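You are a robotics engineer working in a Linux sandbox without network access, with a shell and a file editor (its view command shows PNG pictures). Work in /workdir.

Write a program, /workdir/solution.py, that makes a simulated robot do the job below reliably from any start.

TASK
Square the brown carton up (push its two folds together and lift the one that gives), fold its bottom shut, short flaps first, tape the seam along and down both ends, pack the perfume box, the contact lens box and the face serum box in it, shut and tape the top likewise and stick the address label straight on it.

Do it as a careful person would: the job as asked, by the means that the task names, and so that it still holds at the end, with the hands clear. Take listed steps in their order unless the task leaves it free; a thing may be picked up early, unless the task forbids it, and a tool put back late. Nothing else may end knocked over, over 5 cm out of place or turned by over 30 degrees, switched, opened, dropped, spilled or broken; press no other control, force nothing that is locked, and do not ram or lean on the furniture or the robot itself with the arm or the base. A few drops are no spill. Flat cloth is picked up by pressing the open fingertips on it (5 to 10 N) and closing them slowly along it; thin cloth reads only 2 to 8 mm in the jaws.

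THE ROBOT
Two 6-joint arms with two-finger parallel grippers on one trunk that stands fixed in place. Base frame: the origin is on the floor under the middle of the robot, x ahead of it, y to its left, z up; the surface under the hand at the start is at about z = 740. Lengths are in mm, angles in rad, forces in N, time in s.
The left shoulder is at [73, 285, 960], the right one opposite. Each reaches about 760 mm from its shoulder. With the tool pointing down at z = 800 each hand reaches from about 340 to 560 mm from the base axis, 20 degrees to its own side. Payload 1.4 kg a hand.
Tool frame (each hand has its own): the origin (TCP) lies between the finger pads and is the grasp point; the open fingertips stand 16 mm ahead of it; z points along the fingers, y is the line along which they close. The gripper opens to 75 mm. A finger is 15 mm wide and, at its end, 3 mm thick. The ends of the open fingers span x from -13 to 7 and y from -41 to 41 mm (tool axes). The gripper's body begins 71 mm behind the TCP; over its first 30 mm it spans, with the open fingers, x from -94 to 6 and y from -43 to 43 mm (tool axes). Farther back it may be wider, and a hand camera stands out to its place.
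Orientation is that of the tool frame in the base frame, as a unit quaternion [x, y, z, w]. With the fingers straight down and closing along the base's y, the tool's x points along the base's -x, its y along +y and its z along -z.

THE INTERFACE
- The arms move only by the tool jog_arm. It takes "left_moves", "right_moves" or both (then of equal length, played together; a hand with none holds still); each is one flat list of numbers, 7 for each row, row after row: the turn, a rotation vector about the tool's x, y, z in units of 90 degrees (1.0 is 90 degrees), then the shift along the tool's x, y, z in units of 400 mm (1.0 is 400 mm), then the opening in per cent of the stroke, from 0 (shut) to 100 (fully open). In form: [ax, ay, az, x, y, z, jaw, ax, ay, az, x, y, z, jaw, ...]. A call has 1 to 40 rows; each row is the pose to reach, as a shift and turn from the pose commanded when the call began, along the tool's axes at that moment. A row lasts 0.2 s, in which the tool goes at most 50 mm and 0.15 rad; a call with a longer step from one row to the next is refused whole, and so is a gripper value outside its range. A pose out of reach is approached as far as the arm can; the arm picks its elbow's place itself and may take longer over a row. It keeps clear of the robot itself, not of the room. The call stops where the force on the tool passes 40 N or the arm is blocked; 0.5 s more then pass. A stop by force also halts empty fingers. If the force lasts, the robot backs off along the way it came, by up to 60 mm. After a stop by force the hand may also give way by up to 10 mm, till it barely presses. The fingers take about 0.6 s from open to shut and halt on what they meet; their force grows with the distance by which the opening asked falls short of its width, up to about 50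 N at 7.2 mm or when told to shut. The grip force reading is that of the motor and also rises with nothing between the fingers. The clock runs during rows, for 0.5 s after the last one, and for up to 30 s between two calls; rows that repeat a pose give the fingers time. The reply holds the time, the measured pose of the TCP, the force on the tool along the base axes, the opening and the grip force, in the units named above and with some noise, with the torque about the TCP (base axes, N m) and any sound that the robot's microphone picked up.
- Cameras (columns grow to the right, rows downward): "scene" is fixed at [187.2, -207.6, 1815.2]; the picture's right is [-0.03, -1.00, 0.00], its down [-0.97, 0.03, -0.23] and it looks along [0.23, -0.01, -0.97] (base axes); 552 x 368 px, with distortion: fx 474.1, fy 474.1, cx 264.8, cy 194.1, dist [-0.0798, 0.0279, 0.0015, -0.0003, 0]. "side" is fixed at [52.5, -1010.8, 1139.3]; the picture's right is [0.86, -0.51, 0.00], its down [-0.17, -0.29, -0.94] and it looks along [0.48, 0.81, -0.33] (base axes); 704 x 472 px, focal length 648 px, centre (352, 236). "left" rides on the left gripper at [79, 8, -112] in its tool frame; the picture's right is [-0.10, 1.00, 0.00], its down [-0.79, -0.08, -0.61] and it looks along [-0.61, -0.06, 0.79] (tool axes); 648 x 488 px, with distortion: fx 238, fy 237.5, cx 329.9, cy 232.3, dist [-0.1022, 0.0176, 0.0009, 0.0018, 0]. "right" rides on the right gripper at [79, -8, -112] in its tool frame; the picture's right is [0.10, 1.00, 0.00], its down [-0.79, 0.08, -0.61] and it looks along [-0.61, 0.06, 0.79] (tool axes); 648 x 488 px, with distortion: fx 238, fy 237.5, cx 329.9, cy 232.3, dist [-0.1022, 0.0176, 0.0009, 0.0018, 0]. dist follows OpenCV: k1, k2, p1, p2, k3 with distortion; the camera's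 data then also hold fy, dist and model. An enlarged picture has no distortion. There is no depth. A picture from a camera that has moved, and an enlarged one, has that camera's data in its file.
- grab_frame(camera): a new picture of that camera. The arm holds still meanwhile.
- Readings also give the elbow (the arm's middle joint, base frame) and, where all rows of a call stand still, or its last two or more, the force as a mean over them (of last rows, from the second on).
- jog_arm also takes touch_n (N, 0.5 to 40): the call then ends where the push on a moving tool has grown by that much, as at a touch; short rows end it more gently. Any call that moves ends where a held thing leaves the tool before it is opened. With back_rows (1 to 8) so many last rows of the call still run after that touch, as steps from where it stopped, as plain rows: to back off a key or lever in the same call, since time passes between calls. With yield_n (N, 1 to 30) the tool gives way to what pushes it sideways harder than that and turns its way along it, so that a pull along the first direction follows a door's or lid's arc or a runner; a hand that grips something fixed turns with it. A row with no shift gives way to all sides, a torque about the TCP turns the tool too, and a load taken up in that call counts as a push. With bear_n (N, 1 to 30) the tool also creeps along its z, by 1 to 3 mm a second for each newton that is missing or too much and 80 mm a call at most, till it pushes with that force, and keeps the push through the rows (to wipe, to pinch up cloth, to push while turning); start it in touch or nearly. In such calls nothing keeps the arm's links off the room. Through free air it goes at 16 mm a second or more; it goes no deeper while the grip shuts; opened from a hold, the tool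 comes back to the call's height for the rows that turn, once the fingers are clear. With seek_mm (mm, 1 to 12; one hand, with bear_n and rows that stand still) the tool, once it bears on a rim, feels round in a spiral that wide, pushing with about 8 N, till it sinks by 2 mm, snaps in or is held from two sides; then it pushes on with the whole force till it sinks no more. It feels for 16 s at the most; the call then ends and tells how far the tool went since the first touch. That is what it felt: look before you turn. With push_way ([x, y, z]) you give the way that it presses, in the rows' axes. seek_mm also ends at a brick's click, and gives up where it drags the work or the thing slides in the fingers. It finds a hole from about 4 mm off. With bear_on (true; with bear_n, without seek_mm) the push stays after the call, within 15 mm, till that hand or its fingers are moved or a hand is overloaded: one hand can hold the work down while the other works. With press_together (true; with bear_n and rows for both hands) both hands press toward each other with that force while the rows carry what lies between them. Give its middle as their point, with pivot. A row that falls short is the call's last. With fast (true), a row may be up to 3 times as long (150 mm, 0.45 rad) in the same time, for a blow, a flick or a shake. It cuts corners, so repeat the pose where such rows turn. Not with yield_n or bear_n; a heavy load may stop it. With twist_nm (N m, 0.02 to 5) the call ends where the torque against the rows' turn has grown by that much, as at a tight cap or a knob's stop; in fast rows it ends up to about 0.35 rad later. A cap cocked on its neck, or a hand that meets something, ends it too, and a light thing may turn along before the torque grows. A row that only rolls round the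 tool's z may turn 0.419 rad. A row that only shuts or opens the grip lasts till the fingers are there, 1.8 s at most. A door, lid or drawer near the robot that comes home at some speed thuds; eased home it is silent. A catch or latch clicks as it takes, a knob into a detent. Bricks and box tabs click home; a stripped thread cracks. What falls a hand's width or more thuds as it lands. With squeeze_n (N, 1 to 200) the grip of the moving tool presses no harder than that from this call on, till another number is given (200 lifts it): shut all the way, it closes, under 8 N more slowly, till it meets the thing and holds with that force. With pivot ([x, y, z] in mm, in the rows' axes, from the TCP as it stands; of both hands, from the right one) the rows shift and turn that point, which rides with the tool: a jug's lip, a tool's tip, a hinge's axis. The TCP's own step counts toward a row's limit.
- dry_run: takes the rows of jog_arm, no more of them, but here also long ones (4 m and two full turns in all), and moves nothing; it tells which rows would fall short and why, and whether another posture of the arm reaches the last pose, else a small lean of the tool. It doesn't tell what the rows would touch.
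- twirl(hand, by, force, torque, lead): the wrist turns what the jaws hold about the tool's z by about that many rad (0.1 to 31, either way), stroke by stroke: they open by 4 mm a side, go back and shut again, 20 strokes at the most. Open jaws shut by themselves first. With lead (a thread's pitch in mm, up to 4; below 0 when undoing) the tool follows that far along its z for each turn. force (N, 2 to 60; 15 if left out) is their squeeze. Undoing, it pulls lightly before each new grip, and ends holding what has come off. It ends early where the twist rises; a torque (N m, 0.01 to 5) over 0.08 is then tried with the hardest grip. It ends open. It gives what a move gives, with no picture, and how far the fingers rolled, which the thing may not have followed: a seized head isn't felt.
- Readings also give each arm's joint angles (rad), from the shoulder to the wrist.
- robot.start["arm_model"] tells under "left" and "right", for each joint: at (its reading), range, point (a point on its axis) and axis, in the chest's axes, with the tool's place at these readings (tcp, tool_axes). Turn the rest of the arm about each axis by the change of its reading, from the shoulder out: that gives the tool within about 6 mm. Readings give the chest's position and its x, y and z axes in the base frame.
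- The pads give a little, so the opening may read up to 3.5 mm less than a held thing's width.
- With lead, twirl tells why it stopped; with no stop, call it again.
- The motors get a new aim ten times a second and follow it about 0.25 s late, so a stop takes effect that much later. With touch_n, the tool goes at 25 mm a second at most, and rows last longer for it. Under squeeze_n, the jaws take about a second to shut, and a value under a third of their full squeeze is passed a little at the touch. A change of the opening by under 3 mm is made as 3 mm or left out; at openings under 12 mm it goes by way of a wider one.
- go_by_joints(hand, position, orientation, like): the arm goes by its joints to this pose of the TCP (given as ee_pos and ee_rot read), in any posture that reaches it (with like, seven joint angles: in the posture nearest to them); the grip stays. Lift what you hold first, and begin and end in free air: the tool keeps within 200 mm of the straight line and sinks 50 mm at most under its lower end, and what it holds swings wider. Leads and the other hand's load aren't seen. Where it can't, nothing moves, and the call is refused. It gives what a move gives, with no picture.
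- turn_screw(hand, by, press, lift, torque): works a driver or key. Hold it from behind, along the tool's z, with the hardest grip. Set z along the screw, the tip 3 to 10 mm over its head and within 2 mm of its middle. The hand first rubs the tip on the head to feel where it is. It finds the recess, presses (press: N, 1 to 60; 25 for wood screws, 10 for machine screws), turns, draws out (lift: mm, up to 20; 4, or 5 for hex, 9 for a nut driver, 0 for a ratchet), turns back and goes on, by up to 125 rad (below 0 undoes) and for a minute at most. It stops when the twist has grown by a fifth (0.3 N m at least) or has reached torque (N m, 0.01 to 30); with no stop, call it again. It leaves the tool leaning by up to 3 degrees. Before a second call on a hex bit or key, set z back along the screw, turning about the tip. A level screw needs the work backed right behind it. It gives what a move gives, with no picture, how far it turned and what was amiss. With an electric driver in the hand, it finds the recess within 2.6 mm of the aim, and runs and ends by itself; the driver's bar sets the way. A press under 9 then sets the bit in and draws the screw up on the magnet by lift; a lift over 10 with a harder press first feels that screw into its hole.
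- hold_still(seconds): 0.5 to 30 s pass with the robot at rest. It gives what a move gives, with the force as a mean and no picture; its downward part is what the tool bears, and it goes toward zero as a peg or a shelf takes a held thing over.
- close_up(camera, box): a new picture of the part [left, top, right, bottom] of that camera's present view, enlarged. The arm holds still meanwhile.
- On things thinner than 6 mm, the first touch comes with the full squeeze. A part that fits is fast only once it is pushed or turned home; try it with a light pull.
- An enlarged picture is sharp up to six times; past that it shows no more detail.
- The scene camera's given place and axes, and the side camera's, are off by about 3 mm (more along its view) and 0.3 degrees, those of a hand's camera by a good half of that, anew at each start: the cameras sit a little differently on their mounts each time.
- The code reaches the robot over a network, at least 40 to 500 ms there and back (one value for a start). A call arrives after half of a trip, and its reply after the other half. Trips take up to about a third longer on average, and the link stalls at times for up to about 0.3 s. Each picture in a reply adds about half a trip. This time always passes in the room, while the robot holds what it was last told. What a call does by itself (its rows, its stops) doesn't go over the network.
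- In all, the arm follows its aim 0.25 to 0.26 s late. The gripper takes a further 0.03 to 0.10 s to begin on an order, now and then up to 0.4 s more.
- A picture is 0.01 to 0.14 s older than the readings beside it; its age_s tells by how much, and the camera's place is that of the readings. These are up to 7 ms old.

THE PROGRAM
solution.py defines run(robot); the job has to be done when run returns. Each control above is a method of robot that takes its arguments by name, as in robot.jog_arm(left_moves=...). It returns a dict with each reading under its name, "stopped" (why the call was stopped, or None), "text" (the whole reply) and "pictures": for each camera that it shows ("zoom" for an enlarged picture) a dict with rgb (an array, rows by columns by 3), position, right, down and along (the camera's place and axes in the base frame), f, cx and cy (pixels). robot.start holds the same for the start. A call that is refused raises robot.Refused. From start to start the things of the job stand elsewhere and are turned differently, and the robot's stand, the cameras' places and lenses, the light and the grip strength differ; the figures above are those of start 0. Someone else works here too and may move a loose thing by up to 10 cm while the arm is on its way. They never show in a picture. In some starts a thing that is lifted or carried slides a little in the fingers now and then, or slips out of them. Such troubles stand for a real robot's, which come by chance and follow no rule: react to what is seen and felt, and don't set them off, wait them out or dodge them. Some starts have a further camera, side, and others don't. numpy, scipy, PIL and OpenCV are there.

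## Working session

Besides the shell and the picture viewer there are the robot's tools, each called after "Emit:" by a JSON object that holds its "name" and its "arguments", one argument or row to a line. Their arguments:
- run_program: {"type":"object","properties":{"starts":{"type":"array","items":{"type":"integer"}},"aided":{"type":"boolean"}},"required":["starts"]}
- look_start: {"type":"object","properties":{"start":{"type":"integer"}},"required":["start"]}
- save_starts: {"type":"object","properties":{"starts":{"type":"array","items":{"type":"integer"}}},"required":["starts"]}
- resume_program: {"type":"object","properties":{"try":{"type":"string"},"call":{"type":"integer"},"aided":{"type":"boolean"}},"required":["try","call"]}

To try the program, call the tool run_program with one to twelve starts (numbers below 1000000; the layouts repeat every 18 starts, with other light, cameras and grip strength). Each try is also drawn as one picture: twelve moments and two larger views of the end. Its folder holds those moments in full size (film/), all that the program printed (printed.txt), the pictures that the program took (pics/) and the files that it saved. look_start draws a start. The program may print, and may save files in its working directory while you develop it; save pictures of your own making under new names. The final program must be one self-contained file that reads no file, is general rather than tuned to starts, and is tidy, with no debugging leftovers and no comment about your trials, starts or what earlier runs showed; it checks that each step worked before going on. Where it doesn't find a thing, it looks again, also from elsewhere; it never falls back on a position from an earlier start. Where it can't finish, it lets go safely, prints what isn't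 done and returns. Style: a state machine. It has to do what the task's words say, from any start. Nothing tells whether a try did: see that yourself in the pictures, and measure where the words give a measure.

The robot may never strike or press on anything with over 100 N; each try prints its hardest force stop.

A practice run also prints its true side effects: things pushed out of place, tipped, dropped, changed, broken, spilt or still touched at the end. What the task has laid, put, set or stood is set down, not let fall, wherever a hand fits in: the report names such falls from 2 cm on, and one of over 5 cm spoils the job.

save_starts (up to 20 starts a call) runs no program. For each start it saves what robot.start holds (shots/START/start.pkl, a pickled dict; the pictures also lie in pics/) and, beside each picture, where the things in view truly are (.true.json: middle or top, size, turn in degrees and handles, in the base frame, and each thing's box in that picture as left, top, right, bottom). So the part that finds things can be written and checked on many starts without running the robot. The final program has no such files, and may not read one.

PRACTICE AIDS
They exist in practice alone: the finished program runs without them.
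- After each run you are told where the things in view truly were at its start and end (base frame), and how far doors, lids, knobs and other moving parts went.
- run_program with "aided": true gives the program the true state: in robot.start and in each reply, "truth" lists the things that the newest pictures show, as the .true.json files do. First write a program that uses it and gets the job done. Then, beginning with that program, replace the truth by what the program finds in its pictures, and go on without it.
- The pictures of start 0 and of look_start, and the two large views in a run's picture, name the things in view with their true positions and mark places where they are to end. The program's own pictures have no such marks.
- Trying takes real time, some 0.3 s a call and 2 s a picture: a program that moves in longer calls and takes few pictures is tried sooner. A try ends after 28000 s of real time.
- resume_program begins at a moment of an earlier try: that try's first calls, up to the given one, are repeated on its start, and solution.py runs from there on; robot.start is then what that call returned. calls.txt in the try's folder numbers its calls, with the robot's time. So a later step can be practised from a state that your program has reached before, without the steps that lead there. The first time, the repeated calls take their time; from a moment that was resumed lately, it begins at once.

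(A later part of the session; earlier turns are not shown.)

View /tmp/c.png

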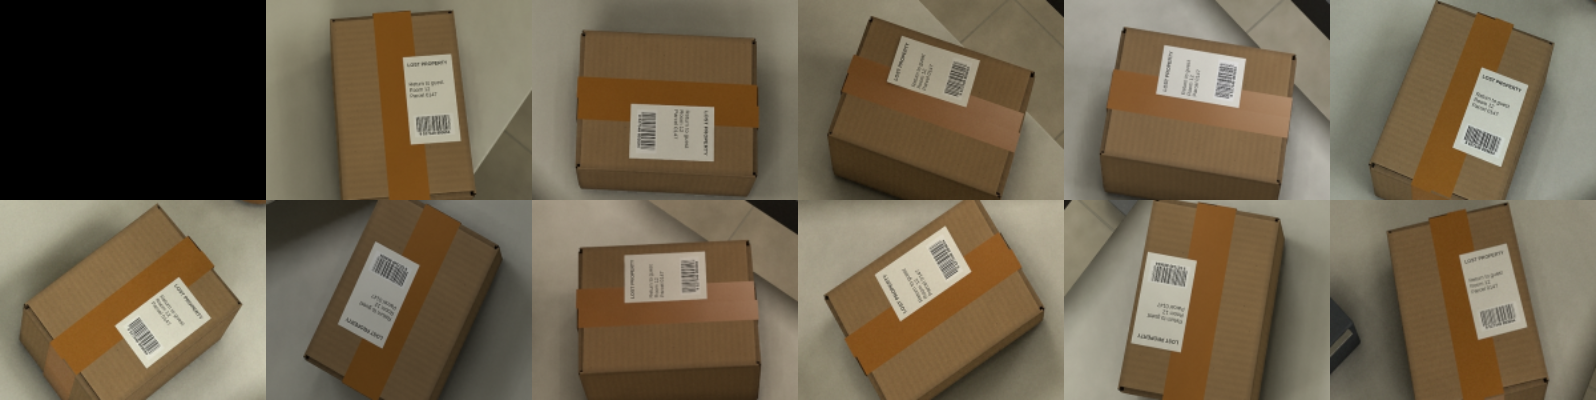

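Emit:
{"name": "run_program", "arguments": {
  "starts": [5004,6012,7002,6013,6014,6015,6016,6018,6020,6022,6026,6028]
}}

```text
start 5004: the program ran to its end; ended at 1860 s after 1070 calls; force stops 0; side effects: none; picture: runs/101_start5004/film.png
truly, at the start (base frame, mm): brown carton middle [452.0, -280.0, 742.0], turned -75.0 degrees; perfume box middle [316.0, 31.0, 758.0], turned -53.0 degrees; brown carton inside top [409.0, -292.0, 818.0], turned -75.0 degrees; contact lens box middle [225.0, -165.0, 753.0], turned 95.0 degrees; face serum box middle [253.0, 154.0, 757.0], turned -68.0 degrees; address label middle [507.0, -85.0, 815.0], turned -71.0 degrees; brown carton front bottom flap middle [366.0, -304.0, 742.0], turned to 0.1 degrees (shut 90.0, open 0.0); brown carton left bottom flap middle [362.0, -274.0, 748.0], turned to 0.0 degrees (shut 90.0, open 0.0); brown carton back bottom flap middle [405.0, -448.0, 751.0], turned to 0.0 degrees (shut 90.0, open 0.0); brown carton left wall middle [444.0, -251.0, 748.0], turned to 2.0 degrees (shut 90.0, open 0.0); brown carton right bottom flap middle [417.0, -476.0, 744.0], turned to -0.0 degrees (shut 90.0, open 0.0); brown carton back wall middle [491.0, -425.0, 751.0], turned to 178.0 degrees (shut 90.0, open 0.0); brown carton left top flap middle [526.0, -229.0, 748.0], turned to 0.0 degrees (shut 90.0, open 0.0); brown carton front top flap middle [537.0, -257.0, 742.0], turned to 0.0 degrees (shut 90.0, open 0.0); label feeder middle [539.0, -74.0, 777.0], turned -71.0 degrees; brown carton back top flap middle [577.0, -402.0, 751.0], turned to -0.1 degrees (shut 90.0, open 0.0)
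truly, at the end (base frame, mm): brown carton middle [423.0, 44.0, 792.0], turned -75.0 degrees; perfume box middle [362.0, 16.0, 764.0], turned 104.0 degrees; brown carton inside top [349.0, 25.0, 748.0], turned -75.0 degrees; contact lens box middle [299.0, 7.0, 760.0], turned 105.0 degrees; face serum box middle [406.0, 30.0, 764.0], turned 105.0 degrees; address label middle [308.0, 19.0, 845.0], turned 14.0 degrees; red tape gun middle [433.0, -620.0, 769.0], turned 9.0 degrees; folded pyjama top middle [370.0, 847.0, 771.0], turned -89.0 degrees; folded pyjama top middle [362.0, 850.0, 750.0], turned -91.0 degrees
truly, parts that move: brown carton front bottom flap turns from 90 (shut) to 0 (open) degrees: 0.1 at the start, -22.4 to 90.3 on the way, 90 at the end; brown carton left bottom flap turns from 90 (shut) to 0 (open) degrees: 0 at the start, 0 to 138.6 on the way, 89.7 at the end; brown carton back bottom flap turns from 90 (shut) to 0 (open) degrees: 0 at the start, -29.4 to 90.3 on the way, 90 at the end; brown carton left wall turns from 90 (shut) to 0 (open) degrees: 2 at the start, 2 to 135 on the way, 90.1 at the end; brown carton right bottom flap turns from 90 (shut) to 0 (open) degrees: -0 at the start, -0 to 141.7 on the way, 89.7 at the end; brown carton back wall turns from 90 (shut) to 0 (open) degrees: 178 at the start, 45 to 178 on the way, 89.9 at the end; brown carton left top flap turns from 90 (shut) to 0 (open) degrees: 0 at the start, 0 to 139.7 on the way, 89.9 at the end; brown carton front top flap turns from 90 (shut) to 0 (open) degrees: 0 at the start, -23.1 to 90.3 on the way, 90.2 at the end
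The carton is packed, taped and labelled.

start 6012: the program ran to its end; ended at 1973 s after 1059 calls; force stops 0; side effects: none; picture: runs/101_start6012/film.png
truly, at the start (base frame, mm): brown carton middle [452.0, -280.0, 742.0], turned -75.0 degrees; perfume box middle [316.0, 31.0, 758.0], turned -53.0 degrees; brown carton inside top [409.0, -292.0, 818.0], turned -75.0 degrees; contact lens box middle [225.0, -164.0, 753.0], turned 95.0 degrees; face serum box middle [253.0, 154.0, 757.0], turned -68.0 degrees; address label middle [507.0, -85.0, 815.0], turned -71.0 degrees; brown carton left bottom flap middle [362.0, -273.0, 748.0], turned to 0.0 degrees (shut 90.0, open 0.0); brown carton front bottom flap middle [366.0, -303.0, 742.0], turned to 0.1 degrees (shut 90.0, open 0.0); label feeder middle [539.0, -74.0, 777.0], turned -71.0 degrees; brown carton left wall middle [444.0, -251.0, 748.0], turned to 2.0 degrees (shut 90.0, open 0.0); brown carton back bottom flap middle [405.0, -448.0, 751.0], turned to 0.0 degrees (shut 90.0, open 0.0); brown carton right bottom flap middle [417.0, -476.0, 744.0], turned to -0.0 degrees (shut 90.0, open 0.0); brown carton back wall middle [491.0, -425.0, 751.0], turned to 178.0 degrees (shut 90.0, open 0.0); brown carton left top flap middle [526.0, -229.0, 748.0], turned to 0.0 degrees (shut 90.0, open 0.0); brown carton front top flap middle [538.0, -257.0, 742.0], turned to 0.0 degrees (shut 90.0, open 0.0); brown carton back top flap middle [577.0, -402.0, 751.0], turned to -0.1 degrees (shut 90.0, open 0.0)
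truly, at the end (base frame, mm): brown carton middle [425.0, 28.0, 792.0], turned -86.0 degrees; perfume box middle [354.0, 17.0, 765.0], turned 95.0 degrees; brown carton inside top [348.0, 22.0, 748.0], turned -86.0 degrees; contact lens box middle [296.0, 12.0, 760.0], turned 94.0 degrees; face serum box middle [404.0, 18.0, 764.0], turned 95.0 degrees; address label middle [310.0, 23.0, 845.0], turned 3.0 degrees; red tape gun middle [434.0, -618.0, 769.0], turned 10.0 degrees; folded pyjama top middle [370.0, 847.0, 771.0], turned -89.0 degrees; folded pyjama top middle [361.0, 850.0, 750.0], turned -91.0 degrees
truly, parts that move: brown carton left bottom flap turns from 90 (shut) to 0 (open) degrees: 0 at the start, 0 to 137.4 on the way, 89.7 at the end; brown carton front bottom flap turns from 90 (shut) to 0 (open) degrees: 0.1 at the start, -24.8 to 90.3 on the way, 90 at the end; brown carton left wall turns from 90 (shut) to 0 (open) degrees: 2 at the start, 2 to 135 on the way, 89.5 at the end; brown carton back bottom flap turns from 90 (shut) to 0 (open) degrees: 0 at the start, -22.5 to 90.3 on the way, 90 at the end; brown carton right bottom flap turns from 90 (shut) to 0 (open) degrees: -0 at the start, -0 to 144.1 on the way, 89.7 at the end; brown carton back wall turns from 90 (shut) to 0 (open) degrees: 178 at the start, 45 to 178 on the way, 90.5 at the end; brown carton left top flap turns from 90 (shut) to 0 (open) degrees: 0 at the start, 0 to 139.9 on the way, 89.9 at the end; brown carton front top flap turns from 90 (shut) to 0 (open) degrees: 0 at the start, -31.1 to 90.3 on the way, 90.2 at the end
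The carton is packed, taped and labelled.

start 7002: the program ran to its end; ended at 1879 s after 1079 calls; force stops 0; side effects: none; picture: runs/101_start7002/film.png
truly, at the start (base frame, mm): brown carton middle [452.0, -280.0, 742.0], turned -75.0 degrees; perfume box middle [316.0, 31.0, 758.0], turned -53.0 degrees; brown carton inside top [409.0, -292.0, 818.0], turned -75.0 degrees; contact lens box middle [225.0, -165.0, 753.0], turned 95.0 degrees; face serum box middle [253.0, 154.0, 757.0], turned -68.0 degrees; address label middle [507.0, -85.0, 815.0], turned -71.0 degrees; brown carton left bottom flap middle [362.0, -274.0, 748.0], turned to 0.0 degrees (shut 90.0, open 0.0); brown carton front bottom flap middle [366.0, -304.0, 742.0], turned to 0.1 degrees (shut 90.0, open 0.0); brown carton left wall middle [444.0, -251.0, 748.0], turned to 2.0 degrees (shut 90.0, open 0.0); brown carton back bottom flap middle [405.0, -448.0, 751.0], turned to 0.0 degrees (shut 90.0, open 0.0); brown carton right bottom flap middle [417.0, -476.0, 744.0], turned to -0.0 degrees (shut 90.0, open 0.0); brown carton back wall middle [491.0, -425.0, 751.0], turned to 178.0 degrees (shut 90.0, open 0.0); brown carton left top flap middle [526.0, -229.0, 748.0], turned to 0.0 degrees (shut 90.0, open 0.0); brown carton front top flap middle [537.0, -257.0, 742.0], turned to 0.0 degrees (shut 90.0, open 0.0); brown carton back top flap middle [577.0, -402.0, 751.0], turned to -0.1 degrees (shut 90.0, open 0.0); label feeder middle [539.0, -74.0, 777.0], turned -71.0 degrees
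truly, at the end (base frame, mm): brown carton middle [422.0, 45.0, 792.0], turned -75.0 degrees; perfume box middle [356.0, 17.0, 765.0], turned 106.0 degrees; brown carton inside top [348.0, 24.0, 748.0], turned -75.0 degrees; contact lens box middle [299.0, 4.0, 760.0], turned 105.0 degrees; face serum box middle [403.0, 36.0, 764.0], turned 105.0 degrees; address label middle [312.0, 16.0, 845.0], turned 15.0 degrees; red tape gun middle [434.0, -621.0, 769.0], turned 10.0 degrees; folded pyjama top middle [370.0, 847.0, 771.0], turned -89.0 degrees; folded pyjama top middle [362.0, 850.0, 750.0], turned -91.0 degrees
truly, parts that move: brown carton left bottom flap turns from 90 (shut) to 0 (open) degrees: 0 at the start, 0 to 142.4 on the way, 89.7 at the end; brown carton front bottom flap turns from 90 (shut) to 0 (open) degrees: 0.1 at the start, -23.9 to 90.3 on the way, 90 at the end; brown carton left wall turns from 90 (shut) to 0 (open) degrees: 2 at the start, 2 to 135 on the way, 89 at the end; brown carton back bottom flap turns from 90 (shut) to 0 (open) degrees: 0 at the start, -30.8 to 90.3 on the way, 90 at the end; brown carton right bottom flap turns from 90 (shut) to 0 (open) degrees: -0 at the start, -0 to 144.6 on the way, 89.7 at the end; brown carton back wall turns from 90 (shut) to 0 (open) degrees: 178 at the start, 45 to 178 on the way, 91 at the end; brown carton left top flap turns from 90 (shut) to 0 (open) degrees: 0 at the start, -1.4 to 141.1 on the way, 89.9 at the end; brown carton front top flap turns from 90 (shut) to 0 (open) degrees: 0 at the start, -26.8 to 90.3 on the way, 90.2 at the end
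The carton is packed, taped and labelled.

start 6013: the program ran to its end; ended at 1792 s after 969 calls; force stops 0; side effects: none; picture: runs/101_start6013/film.png
truly, at the start (base frame, mm): brown carton middle [529.0, -151.0, 742.0], turned -72.0 degrees; perfume box middle [381.0, 36.0, 758.0], turned -178.0 degrees; brown carton inside top [486.0, -165.0, 818.0], turned -72.0 degrees; contact lens box middle [420.0, 220.0, 753.0], turned 142.0 degrees; face serum box middle [490.0, 38.0, 757.0], turned 33.0 degrees; address label middle [618.0, 68.0, 815.0], turned -68.0 degrees; brown carton left bottom flap middle [439.0, -149.0, 748.0], turned to 0.0 degrees (shut 90.0, open 0.0); brown carton front bottom flap middle [444.0, -179.0, 742.0], turned to 0.0 degrees (shut 90.0, open 0.0); brown carton back bottom flap middle [490.0, -321.0, 751.0], turned to 0.0 degrees (shut 90.0, open 0.0); brown carton left wall middle [520.0, -123.0, 748.0], turned to 2.0 degrees (shut 90.0, open 0.0); brown carton right bottom flap middle [503.0, -349.0, 744.0], turned to -0.0 degrees (shut 90.0, open 0.0); brown carton back wall middle [575.0, -294.0, 751.0], turned to 178.0 degrees (shut 90.0, open 0.0); brown carton right wall middle [584.0, -323.0, 744.0], turned to 2.0 degrees (shut 90.0, open 0.0); brown carton left top flap middle [601.0, -97.0, 748.0], turned to 0.0 degrees (shut 90.0, open 0.0); brown carton front top flap middle [613.0, -124.0, 742.0], turned to 0.0 degrees (shut 90.0, open 0.0); brown carton back top flap middle [659.0, -267.0, 751.0], turned to 0.0 degrees (shut 90.0, open 0.0)
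truly, at the end (base frame, mm): brown carton middle [428.0, -90.0, 792.0], turned -51.0 degrees; perfume box middle [379.0, -144.0, 765.0], turned 130.0 degrees; brown carton inside top [368.0, -139.0, 748.0], turned -51.0 degrees; contact lens box middle [334.0, -175.0, 760.0], turned -55.0 degrees; face serum box middle [416.0, -108.0, 764.0], turned 130.0 degrees; address label middle [337.0, -164.0, 845.0], turned -141.0 degrees; red tape gun middle [536.0, -545.0, 769.0], turned 9.0 degrees
truly, parts that move: brown carton left bottom flap turns from 90 (shut) to 0 (open) degrees: 0 at the start, 0 to 135 on the way, 89.7 at the end; brown carton front bottom flap turns from 90 (shut) to 0 (open) degrees: 0 at the start, -21.7 to 90.3 on the way, 90 at the end; brown carton back bottom flap turns from 90 (shut) to 0 (open) degrees: 0 at the start, -12.8 to 90.3 on the way, 90 at the end; brown carton left wall turns from 90 (shut) to 0 (open) degrees: 2 at the start, 2 to 135 on the way, 89.5 at the end; brown carton right bottom flap turns from 90 (shut) to 0 (open) degrees: -0 at the start, -0 to 141.9 on the way, 89.7 at the end; brown carton back wall turns from 90 (shut) to 0 (open) degrees: 178 at the start, 45 to 178 on the way, 90.5 at the end; brown carton right wall turns from 90 (shut) to 0 (open) degrees: 2 at the start, 2 to 135 on the way, 89.5 at the end; brown carton left top flap turns from 90 (shut) to 0 (open) degrees: 0 at the start, -0.6 to 140 on the way, 89.9 at the end
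clear_table: the face serum box isn't where it was
The carton is packed, taped and labelled.

start 6014: the program ran to its end; ended at 2016 s after 987 calls; force stops 0; side effects: none; picture: runs/101_start6014/film.png
truly, at the start (base frame, mm): brown carton middle [487.0, -170.0, 742.0], turned -74.0 degrees; perfume box middle [297.0, -29.0, 758.0], turned -116.0 degrees; brown carton inside top [445.0, -182.0, 818.0], turned -74.0 degrees; contact lens box middle [491.0, 220.0, 753.0], turned -151.0 degrees; face serum box middle [327.0, 208.0, 757.0], turned 24.0 degrees; address label middle [548.0, 67.0, 815.0], turned -116.0 degrees; brown carton left bottom flap middle [397.0, -164.0, 748.0], turned to 0.0 degrees (shut 90.0, open 0.0); brown carton front bottom flap middle [402.0, -194.0, 742.0], turned to 0.0 degrees (shut 90.0, open 0.0); brown carton left wall middle [479.0, -141.0, 748.0], turned to 2.0 degrees (shut 90.0, open 0.0); brown carton back bottom flap middle [444.0, -339.0, 751.0], turned to 0.0 degrees (shut 90.0, open 0.0); brown carton left top flap middle [561.0, -117.0, 748.0], turned to 0.0 degrees (shut 90.0, open 0.0); brown carton front top flap middle [573.0, -145.0, 742.0], turned to 0.0 degrees (shut 90.0, open 0.0); brown carton right bottom flap middle [456.0, -366.0, 744.0], turned to -0.0 degrees (shut 90.0, open 0.0); brown carton back wall middle [529.0, -314.0, 751.0], turned to 178.0 degrees (shut 90.0, open 0.0); brown carton right wall middle [537.0, -343.0, 744.0], turned to 2.0 degrees (shut 90.0, open 0.0); label feeder middle [578.0, 53.0, 777.0], turned -116.0 degrees
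truly, at the end (base frame, mm): brown carton middle [443.0, -98.0, 792.0], turned -51.0 degrees; perfume box middle [393.0, -148.0, 765.0], turned 130.0 degrees; brown carton inside top [384.0, -147.0, 748.0], turned -51.0 degrees; contact lens box middle [345.0, -183.0, 760.0], turned -51.0 degrees; face serum box middle [432.0, -116.0, 764.0], turned 129.0 degrees; address label middle [354.0, -172.0, 845.0], turned -140.0 degrees; red tape gun middle [462.0, -547.0, 769.0], turned -8.0 degrees
truly, parts that move: brown carton left bottom flap turns from 90 (shut) to 0 (open) degrees: 0 at the start, 0 to 138.8 on the way, 89.7 at the end; brown carton front bottom flap turns from 90 (shut) to 0 (open) degrees: 0 at the start, -24.5 to 90.3 on the way, 90 at the end; brown carton left wall turns from 90 (shut) to 0 (open) degrees: 2 at the start, 2 to 135 on the way, 89.4 at the end; brown carton back bottom flap turns from 90 (shut) to 0 (open) degrees: 0 at the start, -27.9 to 90.3 on the way, 90 at the end; brown carton left top flap turns from 90 (shut) to 0 (open) degrees: 0 at the start, -1.4 to 141.1 on the way, 89.9 at the end; brown carton front top flap turns from 90 (shut) to 0 (open) degrees: 0 at the start, -28.4 to 90.3 on the way, 90.2 at the end; brown carton right bottom flap turns from 90 (shut) to 0 (open) degrees: -0 at the start, -0 to 146.2 on the way, 89.7 at the end; brown carton back wall turns from 90 (shut) to 0 (open) degrees: 178 at the start, 45 to 178 on the way, 90.6 at the end
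clear_table: the perfume box isn't where it was
pack: stopped in row 9 (left hand): the held thing left the tool
The carton is packed, taped and labelled.

start 6015: the program ran to its end; ended at 1776 s after 995 calls; force stops 0; side effects: none; picture: runs/101_start6015/film.png
truly, at the start (base frame, mm): brown carton middle [489.0, -87.0, 742.0], turned -63.0 degrees; perfume box middle [468.0, 170.0, 758.0], turned 47.0 degrees; brown carton inside top [449.0, -108.0, 818.0], turned -63.0 degrees; contact lens box middle [400.0, 319.0, 753.0], turned -66.0 degrees; face serum box middle [590.0, 282.0, 757.0], turned 6.0 degrees; address label middle [602.0, 121.0, 815.0], turned -67.0 degrees; brown carton left bottom flap middle [400.0, -100.0, 748.0], turned to 0.0 degrees (shut 90.0, open 0.0); brown carton front bottom flap middle [410.0, -128.0, 742.0], turned to 0.0 degrees (shut 90.0, open 0.0); brown carton left wall middle [475.0, -61.0, 748.0], turned to 2.0 degrees (shut 90.0, open 0.0); brown carton back bottom flap middle [479.0, -261.0, 751.0], turned to 0.0 degrees (shut 90.0, open 0.0); brown carton right bottom flap middle [496.0, -286.0, 744.0], turned to -0.0 degrees (shut 90.0, open 0.0); brown carton left top flap middle [550.0, -22.0, 748.0], turned to 0.0 degrees (shut 90.0, open 0.0); brown carton back wall middle [558.0, -220.0, 751.0], turned to 178.0 degrees (shut 90.0, open 0.0); brown carton front top flap middle [568.0, -47.0, 742.0], turned to 0.0 degrees (shut 90.0, open 0.0); brown carton right wall middle [572.0, -247.0, 744.0], turned to 2.0 degrees (shut 90.0, open 0.0); label feeder middle [632.0, 134.0, 777.0], turned -67.0 degrees
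truly, at the end (base frame, mm): brown carton middle [441.0, -94.0, 792.0], turned -52.0 degrees; perfume box middle [392.0, -141.0, 765.0], turned -49.0 degrees; brown carton inside top [381.0, -141.0, 748.0], turned -52.0 degrees; contact lens box middle [341.0, -174.0, 760.0], turned 130.0 degrees; face serum box middle [430.0, -110.0, 764.0], turned -52.0 degrees; address label middle [361.0, -172.0, 845.0], turned -141.0 degrees
truly, parts that move: brown carton left bottom flap turns from 90 (shut) to 0 (open) degrees: 0 at the start, 0 to 141.8 on the way, 89.7 at the end; brown carton front bottom flap turns from 90 (shut) to 0 (open) degrees: 0 at the start, -23.7 to 90.3 on the way, 90 at the end; brown carton left wall turns from 90 (shut) to 0 (open) degrees: 2 at the start, 2 to 135 on the way, 87.9 at the end; brown carton back bottom flap turns from 90 (shut) to 0 (open) degrees: 0 at the start, -23.3 to 90.3 on the way, 90 at the end; brown carton right bottom flap turns from 90 (shut) to 0 (open) degrees: -0 at the start, -0 to 147.5 on the way, 89.7 at the end; brown carton left top flap turns from 90 (shut) to 0 (open) degrees: 0 at the start, 0 to 142.6 on the way, 89.9 at the end; brown carton back wall turns from 90 (shut) to 0 (open) degrees: 178 at the start, 45 to 178 on the way, 92.1 at the end; brown carton front top flap turns from 90 (shut) to 0 (open) degrees: 0 at the start, -24.7 to 90.3 on the way, 90.2 at the end
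pack: stopped in row 7 (left hand): the held thing left the tool
pack: the hand has met a flap
The carton is packed, taped and labelled.

start 6016: the program ran to its end; ended at 1521 s after 946 calls; force stops 0; side effects: none; picture: runs/101_start6016/film.png
truly, at the start (base frame, mm): brown carton middle [400.0, -65.0, 742.0], turned -90.0 degrees; perfume box middle [291.0, 92.0, 758.0], turned -92.0 degrees; brown carton inside top [355.0, -65.0, 818.0], turned -90.0 degrees; contact lens box middle [376.0, 371.0, 753.0], turned 158.0 degrees; face serum box middle [350.0, 230.0, 757.0], turned 111.0 degrees; address label middle [498.0, 150.0, 815.0], turned -90.0 degrees; brown carton left bottom flap middle [315.0, -35.0, 748.0], turned to 0.0 degrees (shut 90.0, open 0.0); brown carton front bottom flap middle [311.0, -65.0, 742.0], turned to 0.0 degrees (shut 90.0, open 0.0); label feeder middle [531.0, 150.0, 777.0], turned -90.0 degrees; brown carton left wall middle [400.0, -35.0, 748.0], turned to 2.0 degrees (shut 90.0, open 0.0); brown carton back bottom flap middle [311.0, -215.0, 751.0], turned to 0.0 degrees (shut 90.0, open 0.0); brown carton right bottom flap middle [315.0, -245.0, 744.0], turned to -0.0 degrees (shut 90.0, open 0.0); brown carton back wall middle [400.0, -215.0, 751.0], turned to 178.0 degrees (shut 90.0, open 0.0); brown carton left top flap middle [485.0, -35.0, 748.0], turned to 0.0 degrees (shut 90.0, open 0.0); brown carton front top flap middle [489.0, -65.0, 742.0], turned to 0.0 degrees (shut 90.0, open 0.0); brown carton right wall middle [400.0, -245.0, 744.0], turned to 2.0 degrees (shut 90.0, open 0.0)
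truly, at the end (base frame, mm): brown carton middle [431.0, -97.0, 792.0], turned -52.0 degrees; perfume box middle [379.0, -146.0, 765.0], turned -50.0 degrees; brown carton inside top [371.0, -144.0, 748.0], turned -52.0 degrees; contact lens box middle [331.0, -177.0, 760.0], turned -54.0 degrees; face serum box middle [418.0, -114.0, 764.0], turned -52.0 degrees; address label middle [353.0, -169.0, 845.0], turned -139.0 degrees; red tape gun middle [423.0, -477.0, 769.0], turned 10.0 degrees
truly, parts that move: brown carton left bottom flap turns from 90 (shut) to 0 (open) degrees: 0 at the start, 0 to 138.6 on the way, 89.7 at the end; brown carton front bottom flap turns from 90 (shut) to 0 (open) degrees: 0 at the start, -23.9 to 90.3 on the way, 90 at the end; brown carton left wall turns from 90 (shut) to 0 (open) degrees: 2 at the start, 2 to 135 on the way, 89.2 at the end; brown carton back bottom flap turns from 90 (shut) to 0 (open) degrees: 0 at the start, -22.2 to 90.3 on the way, 90 at the end; brown carton right bottom flap turns from 90 (shut) to 0 (open) degrees: -0 at the start, -0 to 143.8 on the way, 89.7 at the end; brown carton back wall turns from 90 (shut) to 0 (open) degrees: 178 at the start, 45 to 178 on the way, 90.8 at the end; brown carton left top flap turns from 90 (shut) to 0 (open) degrees: 0 at the start, 0 to 140.2 on the way, 89.9 at the end; brown carton front top flap turns from 90 (shut) to 0 (open) degrees: 0 at the start, -29.8 to 90.3 on the way, 90.2 at the end
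clear_table: the perfume box isn't where it was
The carton is packed, taped and labelled.

start 6018: the program ran to its end; ended at 1871 s after 898 calls; force stops 0; side effects: none; picture: runs/101_start6018/film.png
truly, at the start (base frame, mm): brown carton middle [343.0, -190.0, 742.0], turned -95.0 degrees; perfume box middle [325.0, 132.0, 758.0], turned -164.0 degrees; brown carton inside top [299.0, -186.0, 818.0], turned -95.0 degrees; contact lens box middle [422.0, 24.0, 753.0], turned 85.0 degrees; face serum box middle [423.0, 293.0, 757.0], turned -72.0 degrees; address label middle [528.0, 90.0, 815.0], turned -81.0 degrees; brown carton left wall middle [346.0, -160.0, 748.0], turned to 2.0 degrees (shut 90.0, open 0.0); brown carton left bottom flap middle [261.0, -153.0, 748.0], turned to 0.0 degrees (shut 90.0, open 0.0); brown carton front bottom flap middle [255.0, -182.0, 742.0], turned to 0.0 degrees (shut 90.0, open 0.0); brown carton left top flap middle [430.0, -168.0, 748.0], turned to 0.0 degrees (shut 90.0, open 0.0); brown carton front top flap middle [432.0, -198.0, 742.0], turned to 0.0 degrees (shut 90.0, open 0.0); brown carton back wall middle [330.0, -340.0, 751.0], turned to 178.0 degrees (shut 90.0, open 0.0); brown carton back bottom flap middle [241.0, -332.0, 751.0], turned to 0.0 degrees (shut 90.0, open 0.0); brown carton back top flap middle [418.0, -348.0, 751.0], turned to 0.0 degrees (shut 90.0, open 0.0); brown carton right wall middle [327.0, -370.0, 744.0], turned to 2.0 degrees (shut 90.0, open 0.0); brown carton right bottom flap middle [242.0, -362.0, 744.0], turned to -0.0 degrees (shut 90.0, open 0.0)
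truly, at the end (base frame, mm): brown carton middle [448.0, -224.0, 792.0], turned -63.0 degrees; perfume box middle [392.0, -261.0, 765.0], turned -61.0 degrees; brown carton inside top [380.0, -259.0, 748.0], turned -63.0 degrees; contact lens box middle [340.0, -287.0, 760.0], turned -65.0 degrees; face serum box middle [436.0, -242.0, 764.0], turned 118.0 degrees; address label middle [355.0, -281.0, 846.0], turned -152.0 degrees; red tape gun middle [437.0, -581.0, 769.0], turned 22.0 degrees; brown carton back wall middle [313.0, -296.0, 792.0], turned to 91.2 degrees (shut 90.0, open 0.0); brown carton back top flap middle [347.0, -279.0, 843.0], turned to 90.2 degrees (shut 90.0, open 0.0); brown carton right top flap middle [412.0, -321.0, 839.0], turned to 90.5 degrees (shut 90.0, open 0.0); brown carton right wall middle [429.0, -355.0, 792.0], turned to 88.8 degrees (shut 90.0, open 0.0); brown carton right bottom flap middle [412.0, -321.0, 745.0], turned to 89.7 degrees (shut 90.0, open 0.0); brown carton back bottom flap middle [347.0, -279.0, 742.0], turned to 90.0 degrees (shut 90.0, open 0.0)
truly, parts that move: brown carton left wall turns from 90 (shut) to 0 (open) degrees: 2 at the start, 2 to 135 on the way, 88.8 at the end; brown carton left bottom flap turns from 90 (shut) to 0 (open) degrees: 0 at the start, 0 to 137.1 on the way, 89.7 at the end; brown carton front bottom flap turns from 90 (shut) to 0 (open) degrees: 0 at the start, -24.9 to 90.3 on the way, 90 at the end; brown carton left top flap turns from 90 (shut) to 0 (open) degrees: 0 at the start, -1.3 to 134.7 on the way, 89.9 at the end; brown carton front top flap turns from 90 (shut) to 0 (open) degrees: 0 at the start, -21.2 to 90.3 on the way, 90.2 at the end; brown carton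 back wall turns from 90 (shut) to 0 (open) degrees: 178 at the start, 45 to 178 on the way, 91.2 at the end; brown carton back bottom flap turns from 90 (shut) to 0 (open) degrees: 0 at the start, -25.7 to 90.3 on the way, 90 at the end; brown carton back top flap turns from 90 (shut) to 0 (open) degrees: 0 at the start, -23.3 to 90.3 on the way, 90.2 at the end
turn_over: stopped in row 1 (right hand): the held thing left the tool
The carton is packed, taped and labelled.

start 6020: the program ran to its end; ended at 1791 s after 917 calls; force stops 2, the hardest at 42 N; side effects: lp label is still touched; picture: runs/101_start6020/film.png
truly, at the start (base frame, mm): brown carton middle [340.0, -108.0, 742.0], turned -79.0 degrees; perfume box middle [357.0, 194.0, 758.0], turned 119.0 degrees; brown carton inside top [296.0, -117.0, 818.0], turned -79.0 degrees; contact lens box middle [272.0, 184.0, 753.0], turned 95.0 degrees; face serum box middle [526.0, 264.0, 757.0], turned -100.0 degrees; address label middle [535.0, 101.0, 815.0], turned -118.0 degrees; brown carton left wall middle [334.0, -79.0, 748.0], turned to 2.0 degrees (shut 90.0, open 0.0); brown carton left bottom flap middle [251.0, -96.0, 748.0], turned to 0.0 degrees (shut 90.0, open 0.0); brown carton front bottom flap middle [253.0, -126.0, 742.0], turned to 0.0 degrees (shut 90.0, open 0.0); brown carton left top flap middle [417.0, -62.0, 748.0], turned to 0.0 degrees (shut 90.0, open 0.0); brown carton front top flap middle [427.0, -91.0, 742.0], turned to 0.0 degrees (shut 90.0, open 0.0); brown carton back wall middle [370.0, -255.0, 751.0], turned to 178.0 degrees (shut 90.0, open 0.0); brown carton back bottom flap middle [283.0, -273.0, 751.0], turned to 0.0 degrees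 (shut 90.0, open 0.0); brown carton back top flap middle [457.0, -238.0, 751.0], turned to 0.0 degrees (shut 90.0, open 0.0); brown carton right wall middle [376.0, -285.0, 744.0], turned to 2.0 degrees (shut 90.0, open 0.0); brown carton right bottom flap middle [293.0, -302.0, 744.0], turned to -0.0 degrees (shut 90.0, open 0.0)
truly, at the end (base frame, mm): brown carton middle [422.0, -117.0, 792.0], turned -52.0 degrees; perfume box middle [377.0, -164.0, 765.0], turned -52.0 degrees; brown carton inside top [362.0, -165.0, 748.0], turned -52.0 degrees; contact lens box middle [323.0, -201.0, 760.0], turned 128.0 degrees; face serum box middle [410.0, -133.0, 764.0], turned 128.0 degrees; address label middle [136.0, 603.0, 925.0], turned -108.0 degrees; red tape gun middle [427.0, -514.0, 769.0], turned 21.0 degrees; brown carton back wall middle [304.0, -216.0, 792.0], turned to 91.5 degrees (shut 90.0, open 0.0)
truly, parts that move: brown carton left wall turns from 90 (shut) to 0 (open) degrees: 2 at the start, 2 to 135 on the way, 88.5 at the end; brown carton left bottom flap turns from 90 (shut) to 0 (open) degrees: 0 at the start, 0 to 140.6 on the way, 89.7 at the end; brown carton front bottom flap turns from 90 (shut) to 0 (open) degrees: 0 at the start, -24.3 to 90.3 on the way, 90 at the end; brown carton left top flap turns from 90 (shut) to 0 (open) degrees: 0 at the start, 0 to 143.5 on the way, 90 at the end; brown carton front top flap turns from 90 (shut) to 0 (open) degrees: 0 at the start, -18 to 90.3 on the way, 90.3 at the end; brown carton back wall turns from 90 (shut) to 0 (open) degrees: 178 at the start, 45 to 178 on the way, 91.5 at the end; brown carton back bottom flap turns from 90 (shut) to 0 (open) degrees: 0 at the start,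 -13.3 to 90.3 on the way, 90 at the end; brown carton back top flap turns from 90 (shut) to 0 (open) degrees: 0 at the start, -22.1 to 90.3 on the way, 90.3 at the end
peel_label: stopped in row 1 (left hand): the force on the tool passed its limit at 40 N (the readings are from after the stop)
peel_label: I can't find the address label
peel_label: I can't find the address label
peel_label: I can't find the address label
peel_label: I can't find the address label
peel_label: I can't find the address label
peel_label: I didn't manage to peel the label off
Not done: the label, putting the tape gun back.

start 6022: the program ran to its end; ended at 1751 s after 1033 calls; force stops 0; side effects: none; picture: runs/101_start6022/film.png
truly, at the start (base frame, mm): brown carton middle [389.0, -74.0, 742.0], turned -124.0 degrees; perfume box middle [240.0, 118.0, 758.0], turned 168.0 degrees; brown carton inside top [353.0, -49.0, 818.0], turned -124.0 degrees; contact lens box middle [336.0, 159.0, 753.0], turned -84.0 degrees; face serum box middle [448.0, 312.0, 757.0], turned 167.0 degrees; address label middle [482.0, 176.0, 815.0], turned -94.0 degrees; brown carton front bottom flap middle [316.0, -24.0, 742.0], turned to 0.0 degrees (shut 90.0, open 0.0); brown carton back wall middle [305.0, -198.0, 751.0], turned to 178.0 degrees (shut 90.0, open 0.0); brown carton back bottom flap middle [231.0, -148.0, 751.0], turned to 0.0 degrees (shut 90.0, open 0.0); brown carton left bottom flap middle [336.0, -1.0, 748.0], turned to 0.0 degrees (shut 90.0, open 0.0); brown carton left wall middle [407.0, -49.0, 748.0], turned to 2.0 degrees (shut 90.0, open 0.0); label feeder middle [515.0, 173.0, 777.0], turned -94.0 degrees; brown carton right wall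 middle [288.0, -223.0, 744.0], turned to 2.0 degrees (shut 90.0, open 0.0); brown carton front top flap middle [463.0, -124.0, 742.0], turned to 0.0 degrees (shut 90.0, open 0.0); brown carton left top flap middle [477.0, -97.0, 748.0], turned to 0.0 degrees (shut 90.0, open 0.0); brown carton back top flap middle [378.0, -248.0, 751.0], turned to 0.0 degrees (shut 90.0, open 0.0)
truly, at the end (base frame, mm): brown carton middle [425.0, -119.0, 792.0], turned -52.0 degrees; perfume box middle [372.0, -164.0, 765.0], turned -52.0 degrees; brown carton inside top [364.0, -165.0, 748.0], turned -52.0 degrees; contact lens box middle [324.0, -200.0, 760.0], turned 128.0 degrees; face serum box middle [413.0, -135.0, 764.0], turned -52.0 degrees; address label middle [342.0, -198.0, 845.0], turned -141.0 degrees; red tape gun middle [370.0, -427.0, 769.0], turned 0.0 degrees; brown carton back wall middle [305.0, -215.0, 792.0], turned to 91.2 degrees (shut 90.0, open 0.0)
truly, parts that move: brown carton front bottom flap turns from 90 (shut) to 0 (open) degrees: 0 at the start, -25 to 90.3 on the way, 90 at the end; brown carton back wall turns from 90 (shut) to 0 (open) degrees: 178 at the start, 45 to 178 on the way, 91.2 at the end; brown carton back bottom flap turns from 90 (shut) to 0 (open) degrees: 0 at the start, -26.2 to 90.3 on the way, 90 at the end; brown carton left bottom flap turns from 90 (shut) to 0 (open) degrees: 0 at the start, 0 to 141.9 on the way, 89.7 at the end; brown carton left wall turns from 90 (shut) to 0 (open) degrees: 2 at the start, 2 to 135 on the way, 88.8 at the end; brown carton right wall turns from 90 (shut) to 0 (open) degrees: 2 at the start, 2 to 135 on the way, 88.8 at the end; brown carton front top flap turns from 90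 (shut) to 0 (open) degrees: 0 at the start, -23.6 to 90.3 on the way, 90.2 at the end; brown carton left top flap turns from 90 (shut) to 0 (open) degrees: 0 at the start, 0 to 141 on the way, 90 at the end
pack: I can't find the contact lens box
pack: the hand has met a flap
The carton is packed, taped and labelled.

start 6026: the program ran to its end; ended at 1566 s after 966 calls; force stops 0; side effects: none; picture: runs/101_start6026/film.png
truly, at the start (base frame, mm): brown carton middle [468.0, -109.0, 742.0], turned -93.0 degrees; perfume box middle [389.0, 73.0, 758.0], turned -172.0 degrees; brown carton inside top [423.0, -107.0, 818.0], turned -93.0 degrees; contact lens box middle [380.0, 244.0, 753.0], turned -25.0 degrees; face serum box middle [264.0, 29.0, 757.0], turned -47.0 degrees; address label middle [506.0, 112.0, 815.0], turned -71.0 degrees; brown carton left bottom flap middle [385.0, -74.0, 748.0], turned to 0.0 degrees (shut 90.0, open 0.0); brown carton front bottom flap middle [379.0, -104.0, 742.0], turned to 0.0 degrees (shut 90.0, open 0.0); brown carton back bottom flap middle [371.0, -254.0, 751.0], turned to 0.0 degrees (shut 90.0, open 0.0); brown carton left wall middle [470.0, -79.0, 748.0], turned to 2.0 degrees (shut 90.0, open 0.0); brown carton right bottom flap middle [373.0, -284.0, 744.0], turned to -0.0 degrees (shut 90.0, open 0.0); brown carton back wall middle [460.0, -259.0, 751.0], turned to 178.0 degrees (shut 90.0, open 0.0); brown carton right wall middle [458.0, -289.0, 744.0], turned to 2.0 degrees (shut 90.0, open 0.0); brown carton left top flap middle [554.0, -83.0, 748.0], turned to 0.0 degrees (shut 90.0, open 0.0); brown carton front top flap middle [557.0, -114.0, 742.0], turned to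 0.0 degrees (shut 90.0, open 0.0); brown carton back top flap middle [548.0, -263.0, 751.0], turned to 0.0 degrees (shut 90.0, open 0.0)
truly, at the end (base frame, mm): brown carton middle [442.0, -124.0, 792.0], turned -52.0 degrees; perfume box middle [394.0, -177.0, 764.0], turned -51.0 degrees; brown carton inside top [382.0, -171.0, 748.0], turned -52.0 degrees; contact lens box middle [345.0, -210.0, 760.0], turned 128.0 degrees; face serum box middle [430.0, -141.0, 764.0], turned 129.0 degrees; address label middle [354.0, -208.0, 845.0], turned -143.0 degrees; red tape gun middle [459.0, -515.0, 769.0], turned 12.0 degrees
truly, parts that move: brown carton left bottom flap turns from 90 (shut) to 0 (open) degrees: 0 at the start, 0 to 138.6 on the way, 89.7 at the end; brown carton front bottom flap turns from 90 (shut) to 0 (open) degrees: 0 at the start, -25.7 to 90.3 on the way, 90 at the end; brown carton back bottom flap turns from 90 (shut) to 0 (open) degrees: 0 at the start, -17.7 to 90.3 on the way, 90 at the end; brown carton left wall turns from 90 (shut) to 0 (open) degrees: 2 at the start, 2 to 135 on the way, 89.9 at the end; brown carton right bottom flap turns from 90 (shut) to 0 (open) degrees: -0 at the start, -0 to 145.6 on the way, 89.7 at the end; brown carton back wall turns from 90 (shut) to 0 (open) degrees: 178 at the start, 45 to 178 on the way, 90.1 at the end; brown carton right wall turns from 90 (shut) to 0 (open) degrees: 2 at the start, 2 to 135 on the way, 89.9 at the end; brown carton left top flap turns from 90 (shut) to 0 (open) degrees: 0 at the start, -0.8 to 137.1 on the way, 90 at the end
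clear_table: the perfume box isn't where it was
stick_label: stopped in row 1 (left hand): the held thing left the tool
The carton is packed, taped and labelled.

start 6028: the program ran to its end; ended at 1612 s after 915 calls; force stops 0; side effects: none; picture: runs/101_start6028/film.png
truly, at the start (base frame, mm): brown carton middle [394.0, -113.0, 742.0], turned -83.0 degrees; perfume box middle [370.0, 84.0, 758.0], turned 8.0 degrees; brown carton inside top [350.0, -119.0, 818.0], turned -83.0 degrees; contact lens box middle [348.0, 194.0, 753.0], turned -10.0 degrees; face serum box middle [486.0, 309.0, 757.0], turned -114.0 degrees; address label middle [542.0, 134.0, 815.0], turned -70.0 degrees; brown carton left bottom flap middle [306.0, -94.0, 748.0], turned to 0.0 degrees (shut 90.0, open 0.0); brown carton front bottom flap middle [306.0, -124.0, 742.0], turned to 0.0 degrees (shut 90.0, open 0.0); brown carton left wall middle [390.0, -83.0, 748.0], turned to 2.0 degrees (shut 90.0, open 0.0); brown carton back bottom flap middle [324.0, -273.0, 751.0], turned to 0.0 degrees (shut 90.0, open 0.0); brown carton left top flap middle [475.0, -73.0, 748.0], turned to 0.0 degrees (shut 90.0, open 0.0); brown carton front top flap middle [482.0, -102.0, 742.0], turned to 0.0 degrees (shut 90.0, open 0.0); brown carton back wall middle [412.0, -262.0, 751.0], turned to 178.0 degrees (shut 90.0, open 0.0); brown carton right bottom flap middle [332.0, -302.0, 744.0], turned to -0.0 degrees (shut 90.0, open 0.0); brown carton right wall middle [416.0, -292.0, 744.0], turned to 2.0 degrees (shut 90.0, open 0.0); brown carton back top flap middle [500.0, -251.0, 751.0], turned to 0.0 degrees (shut 90.0, open 0.0)
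truly, at the end (base frame, mm): brown carton middle [419.0, -96.0, 792.0], turned -54.0 degrees; perfume box middle [365.0, -143.0, 765.0], turned 126.0 degrees; brown carton inside top [357.0, -141.0, 748.0], turned -54.0 degrees; contact lens box middle [317.0, -175.0, 760.0], turned 126.0 degrees; face serum box middle [403.0, -108.0, 764.0], turned 125.0 degrees; address label middle [330.0, -171.0, 845.0], turned -143.0 degrees; red tape gun middle [462.0, -452.0, 769.0], turned 30.0 degrees
truly, parts that move: brown carton left bottom flap turns from 90 (shut) to 0 (open) degrees: 0 at the start, 0 to 141.9 on the way, 89.7 at the end; brown carton front bottom flap turns from 90 (shut) to 0 (open) degrees: 0 at the start, -26.5 to 90.3 on the way, 90 at the end; brown carton left wall turns from 90 (shut) to 0 (open) degrees: 2 at the start, 2 to 135 on the way, 88.9 at the end; brown carton back bottom flap turns from 90 (shut) to 0 (open) degrees: 0 at the start, -13.3 to 90.3 on the way, 90 at the end; brown carton left top flap turns from 90 (shut) to 0 (open) degrees: 0 at the start, 0 to 140.9 on the way, 89.9 at the end; brown carton front top flap turns from 90 (shut) to 0 (open) degrees: 0 at the start, -26.4 to 90.3 on the way, 90.2 at the end; brown carton back wall turns from 90 (shut) to 0 (open) degrees: 178 at the start, 45 to 178 on the way, 91.1 at the end; brown carton right bottom flap turns from 90 (shut) to 0 (open) degrees: -0 at the start, -0 to 145.5 on the way, 89.7 at the end
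The carton is packed, taped and labelled.
```

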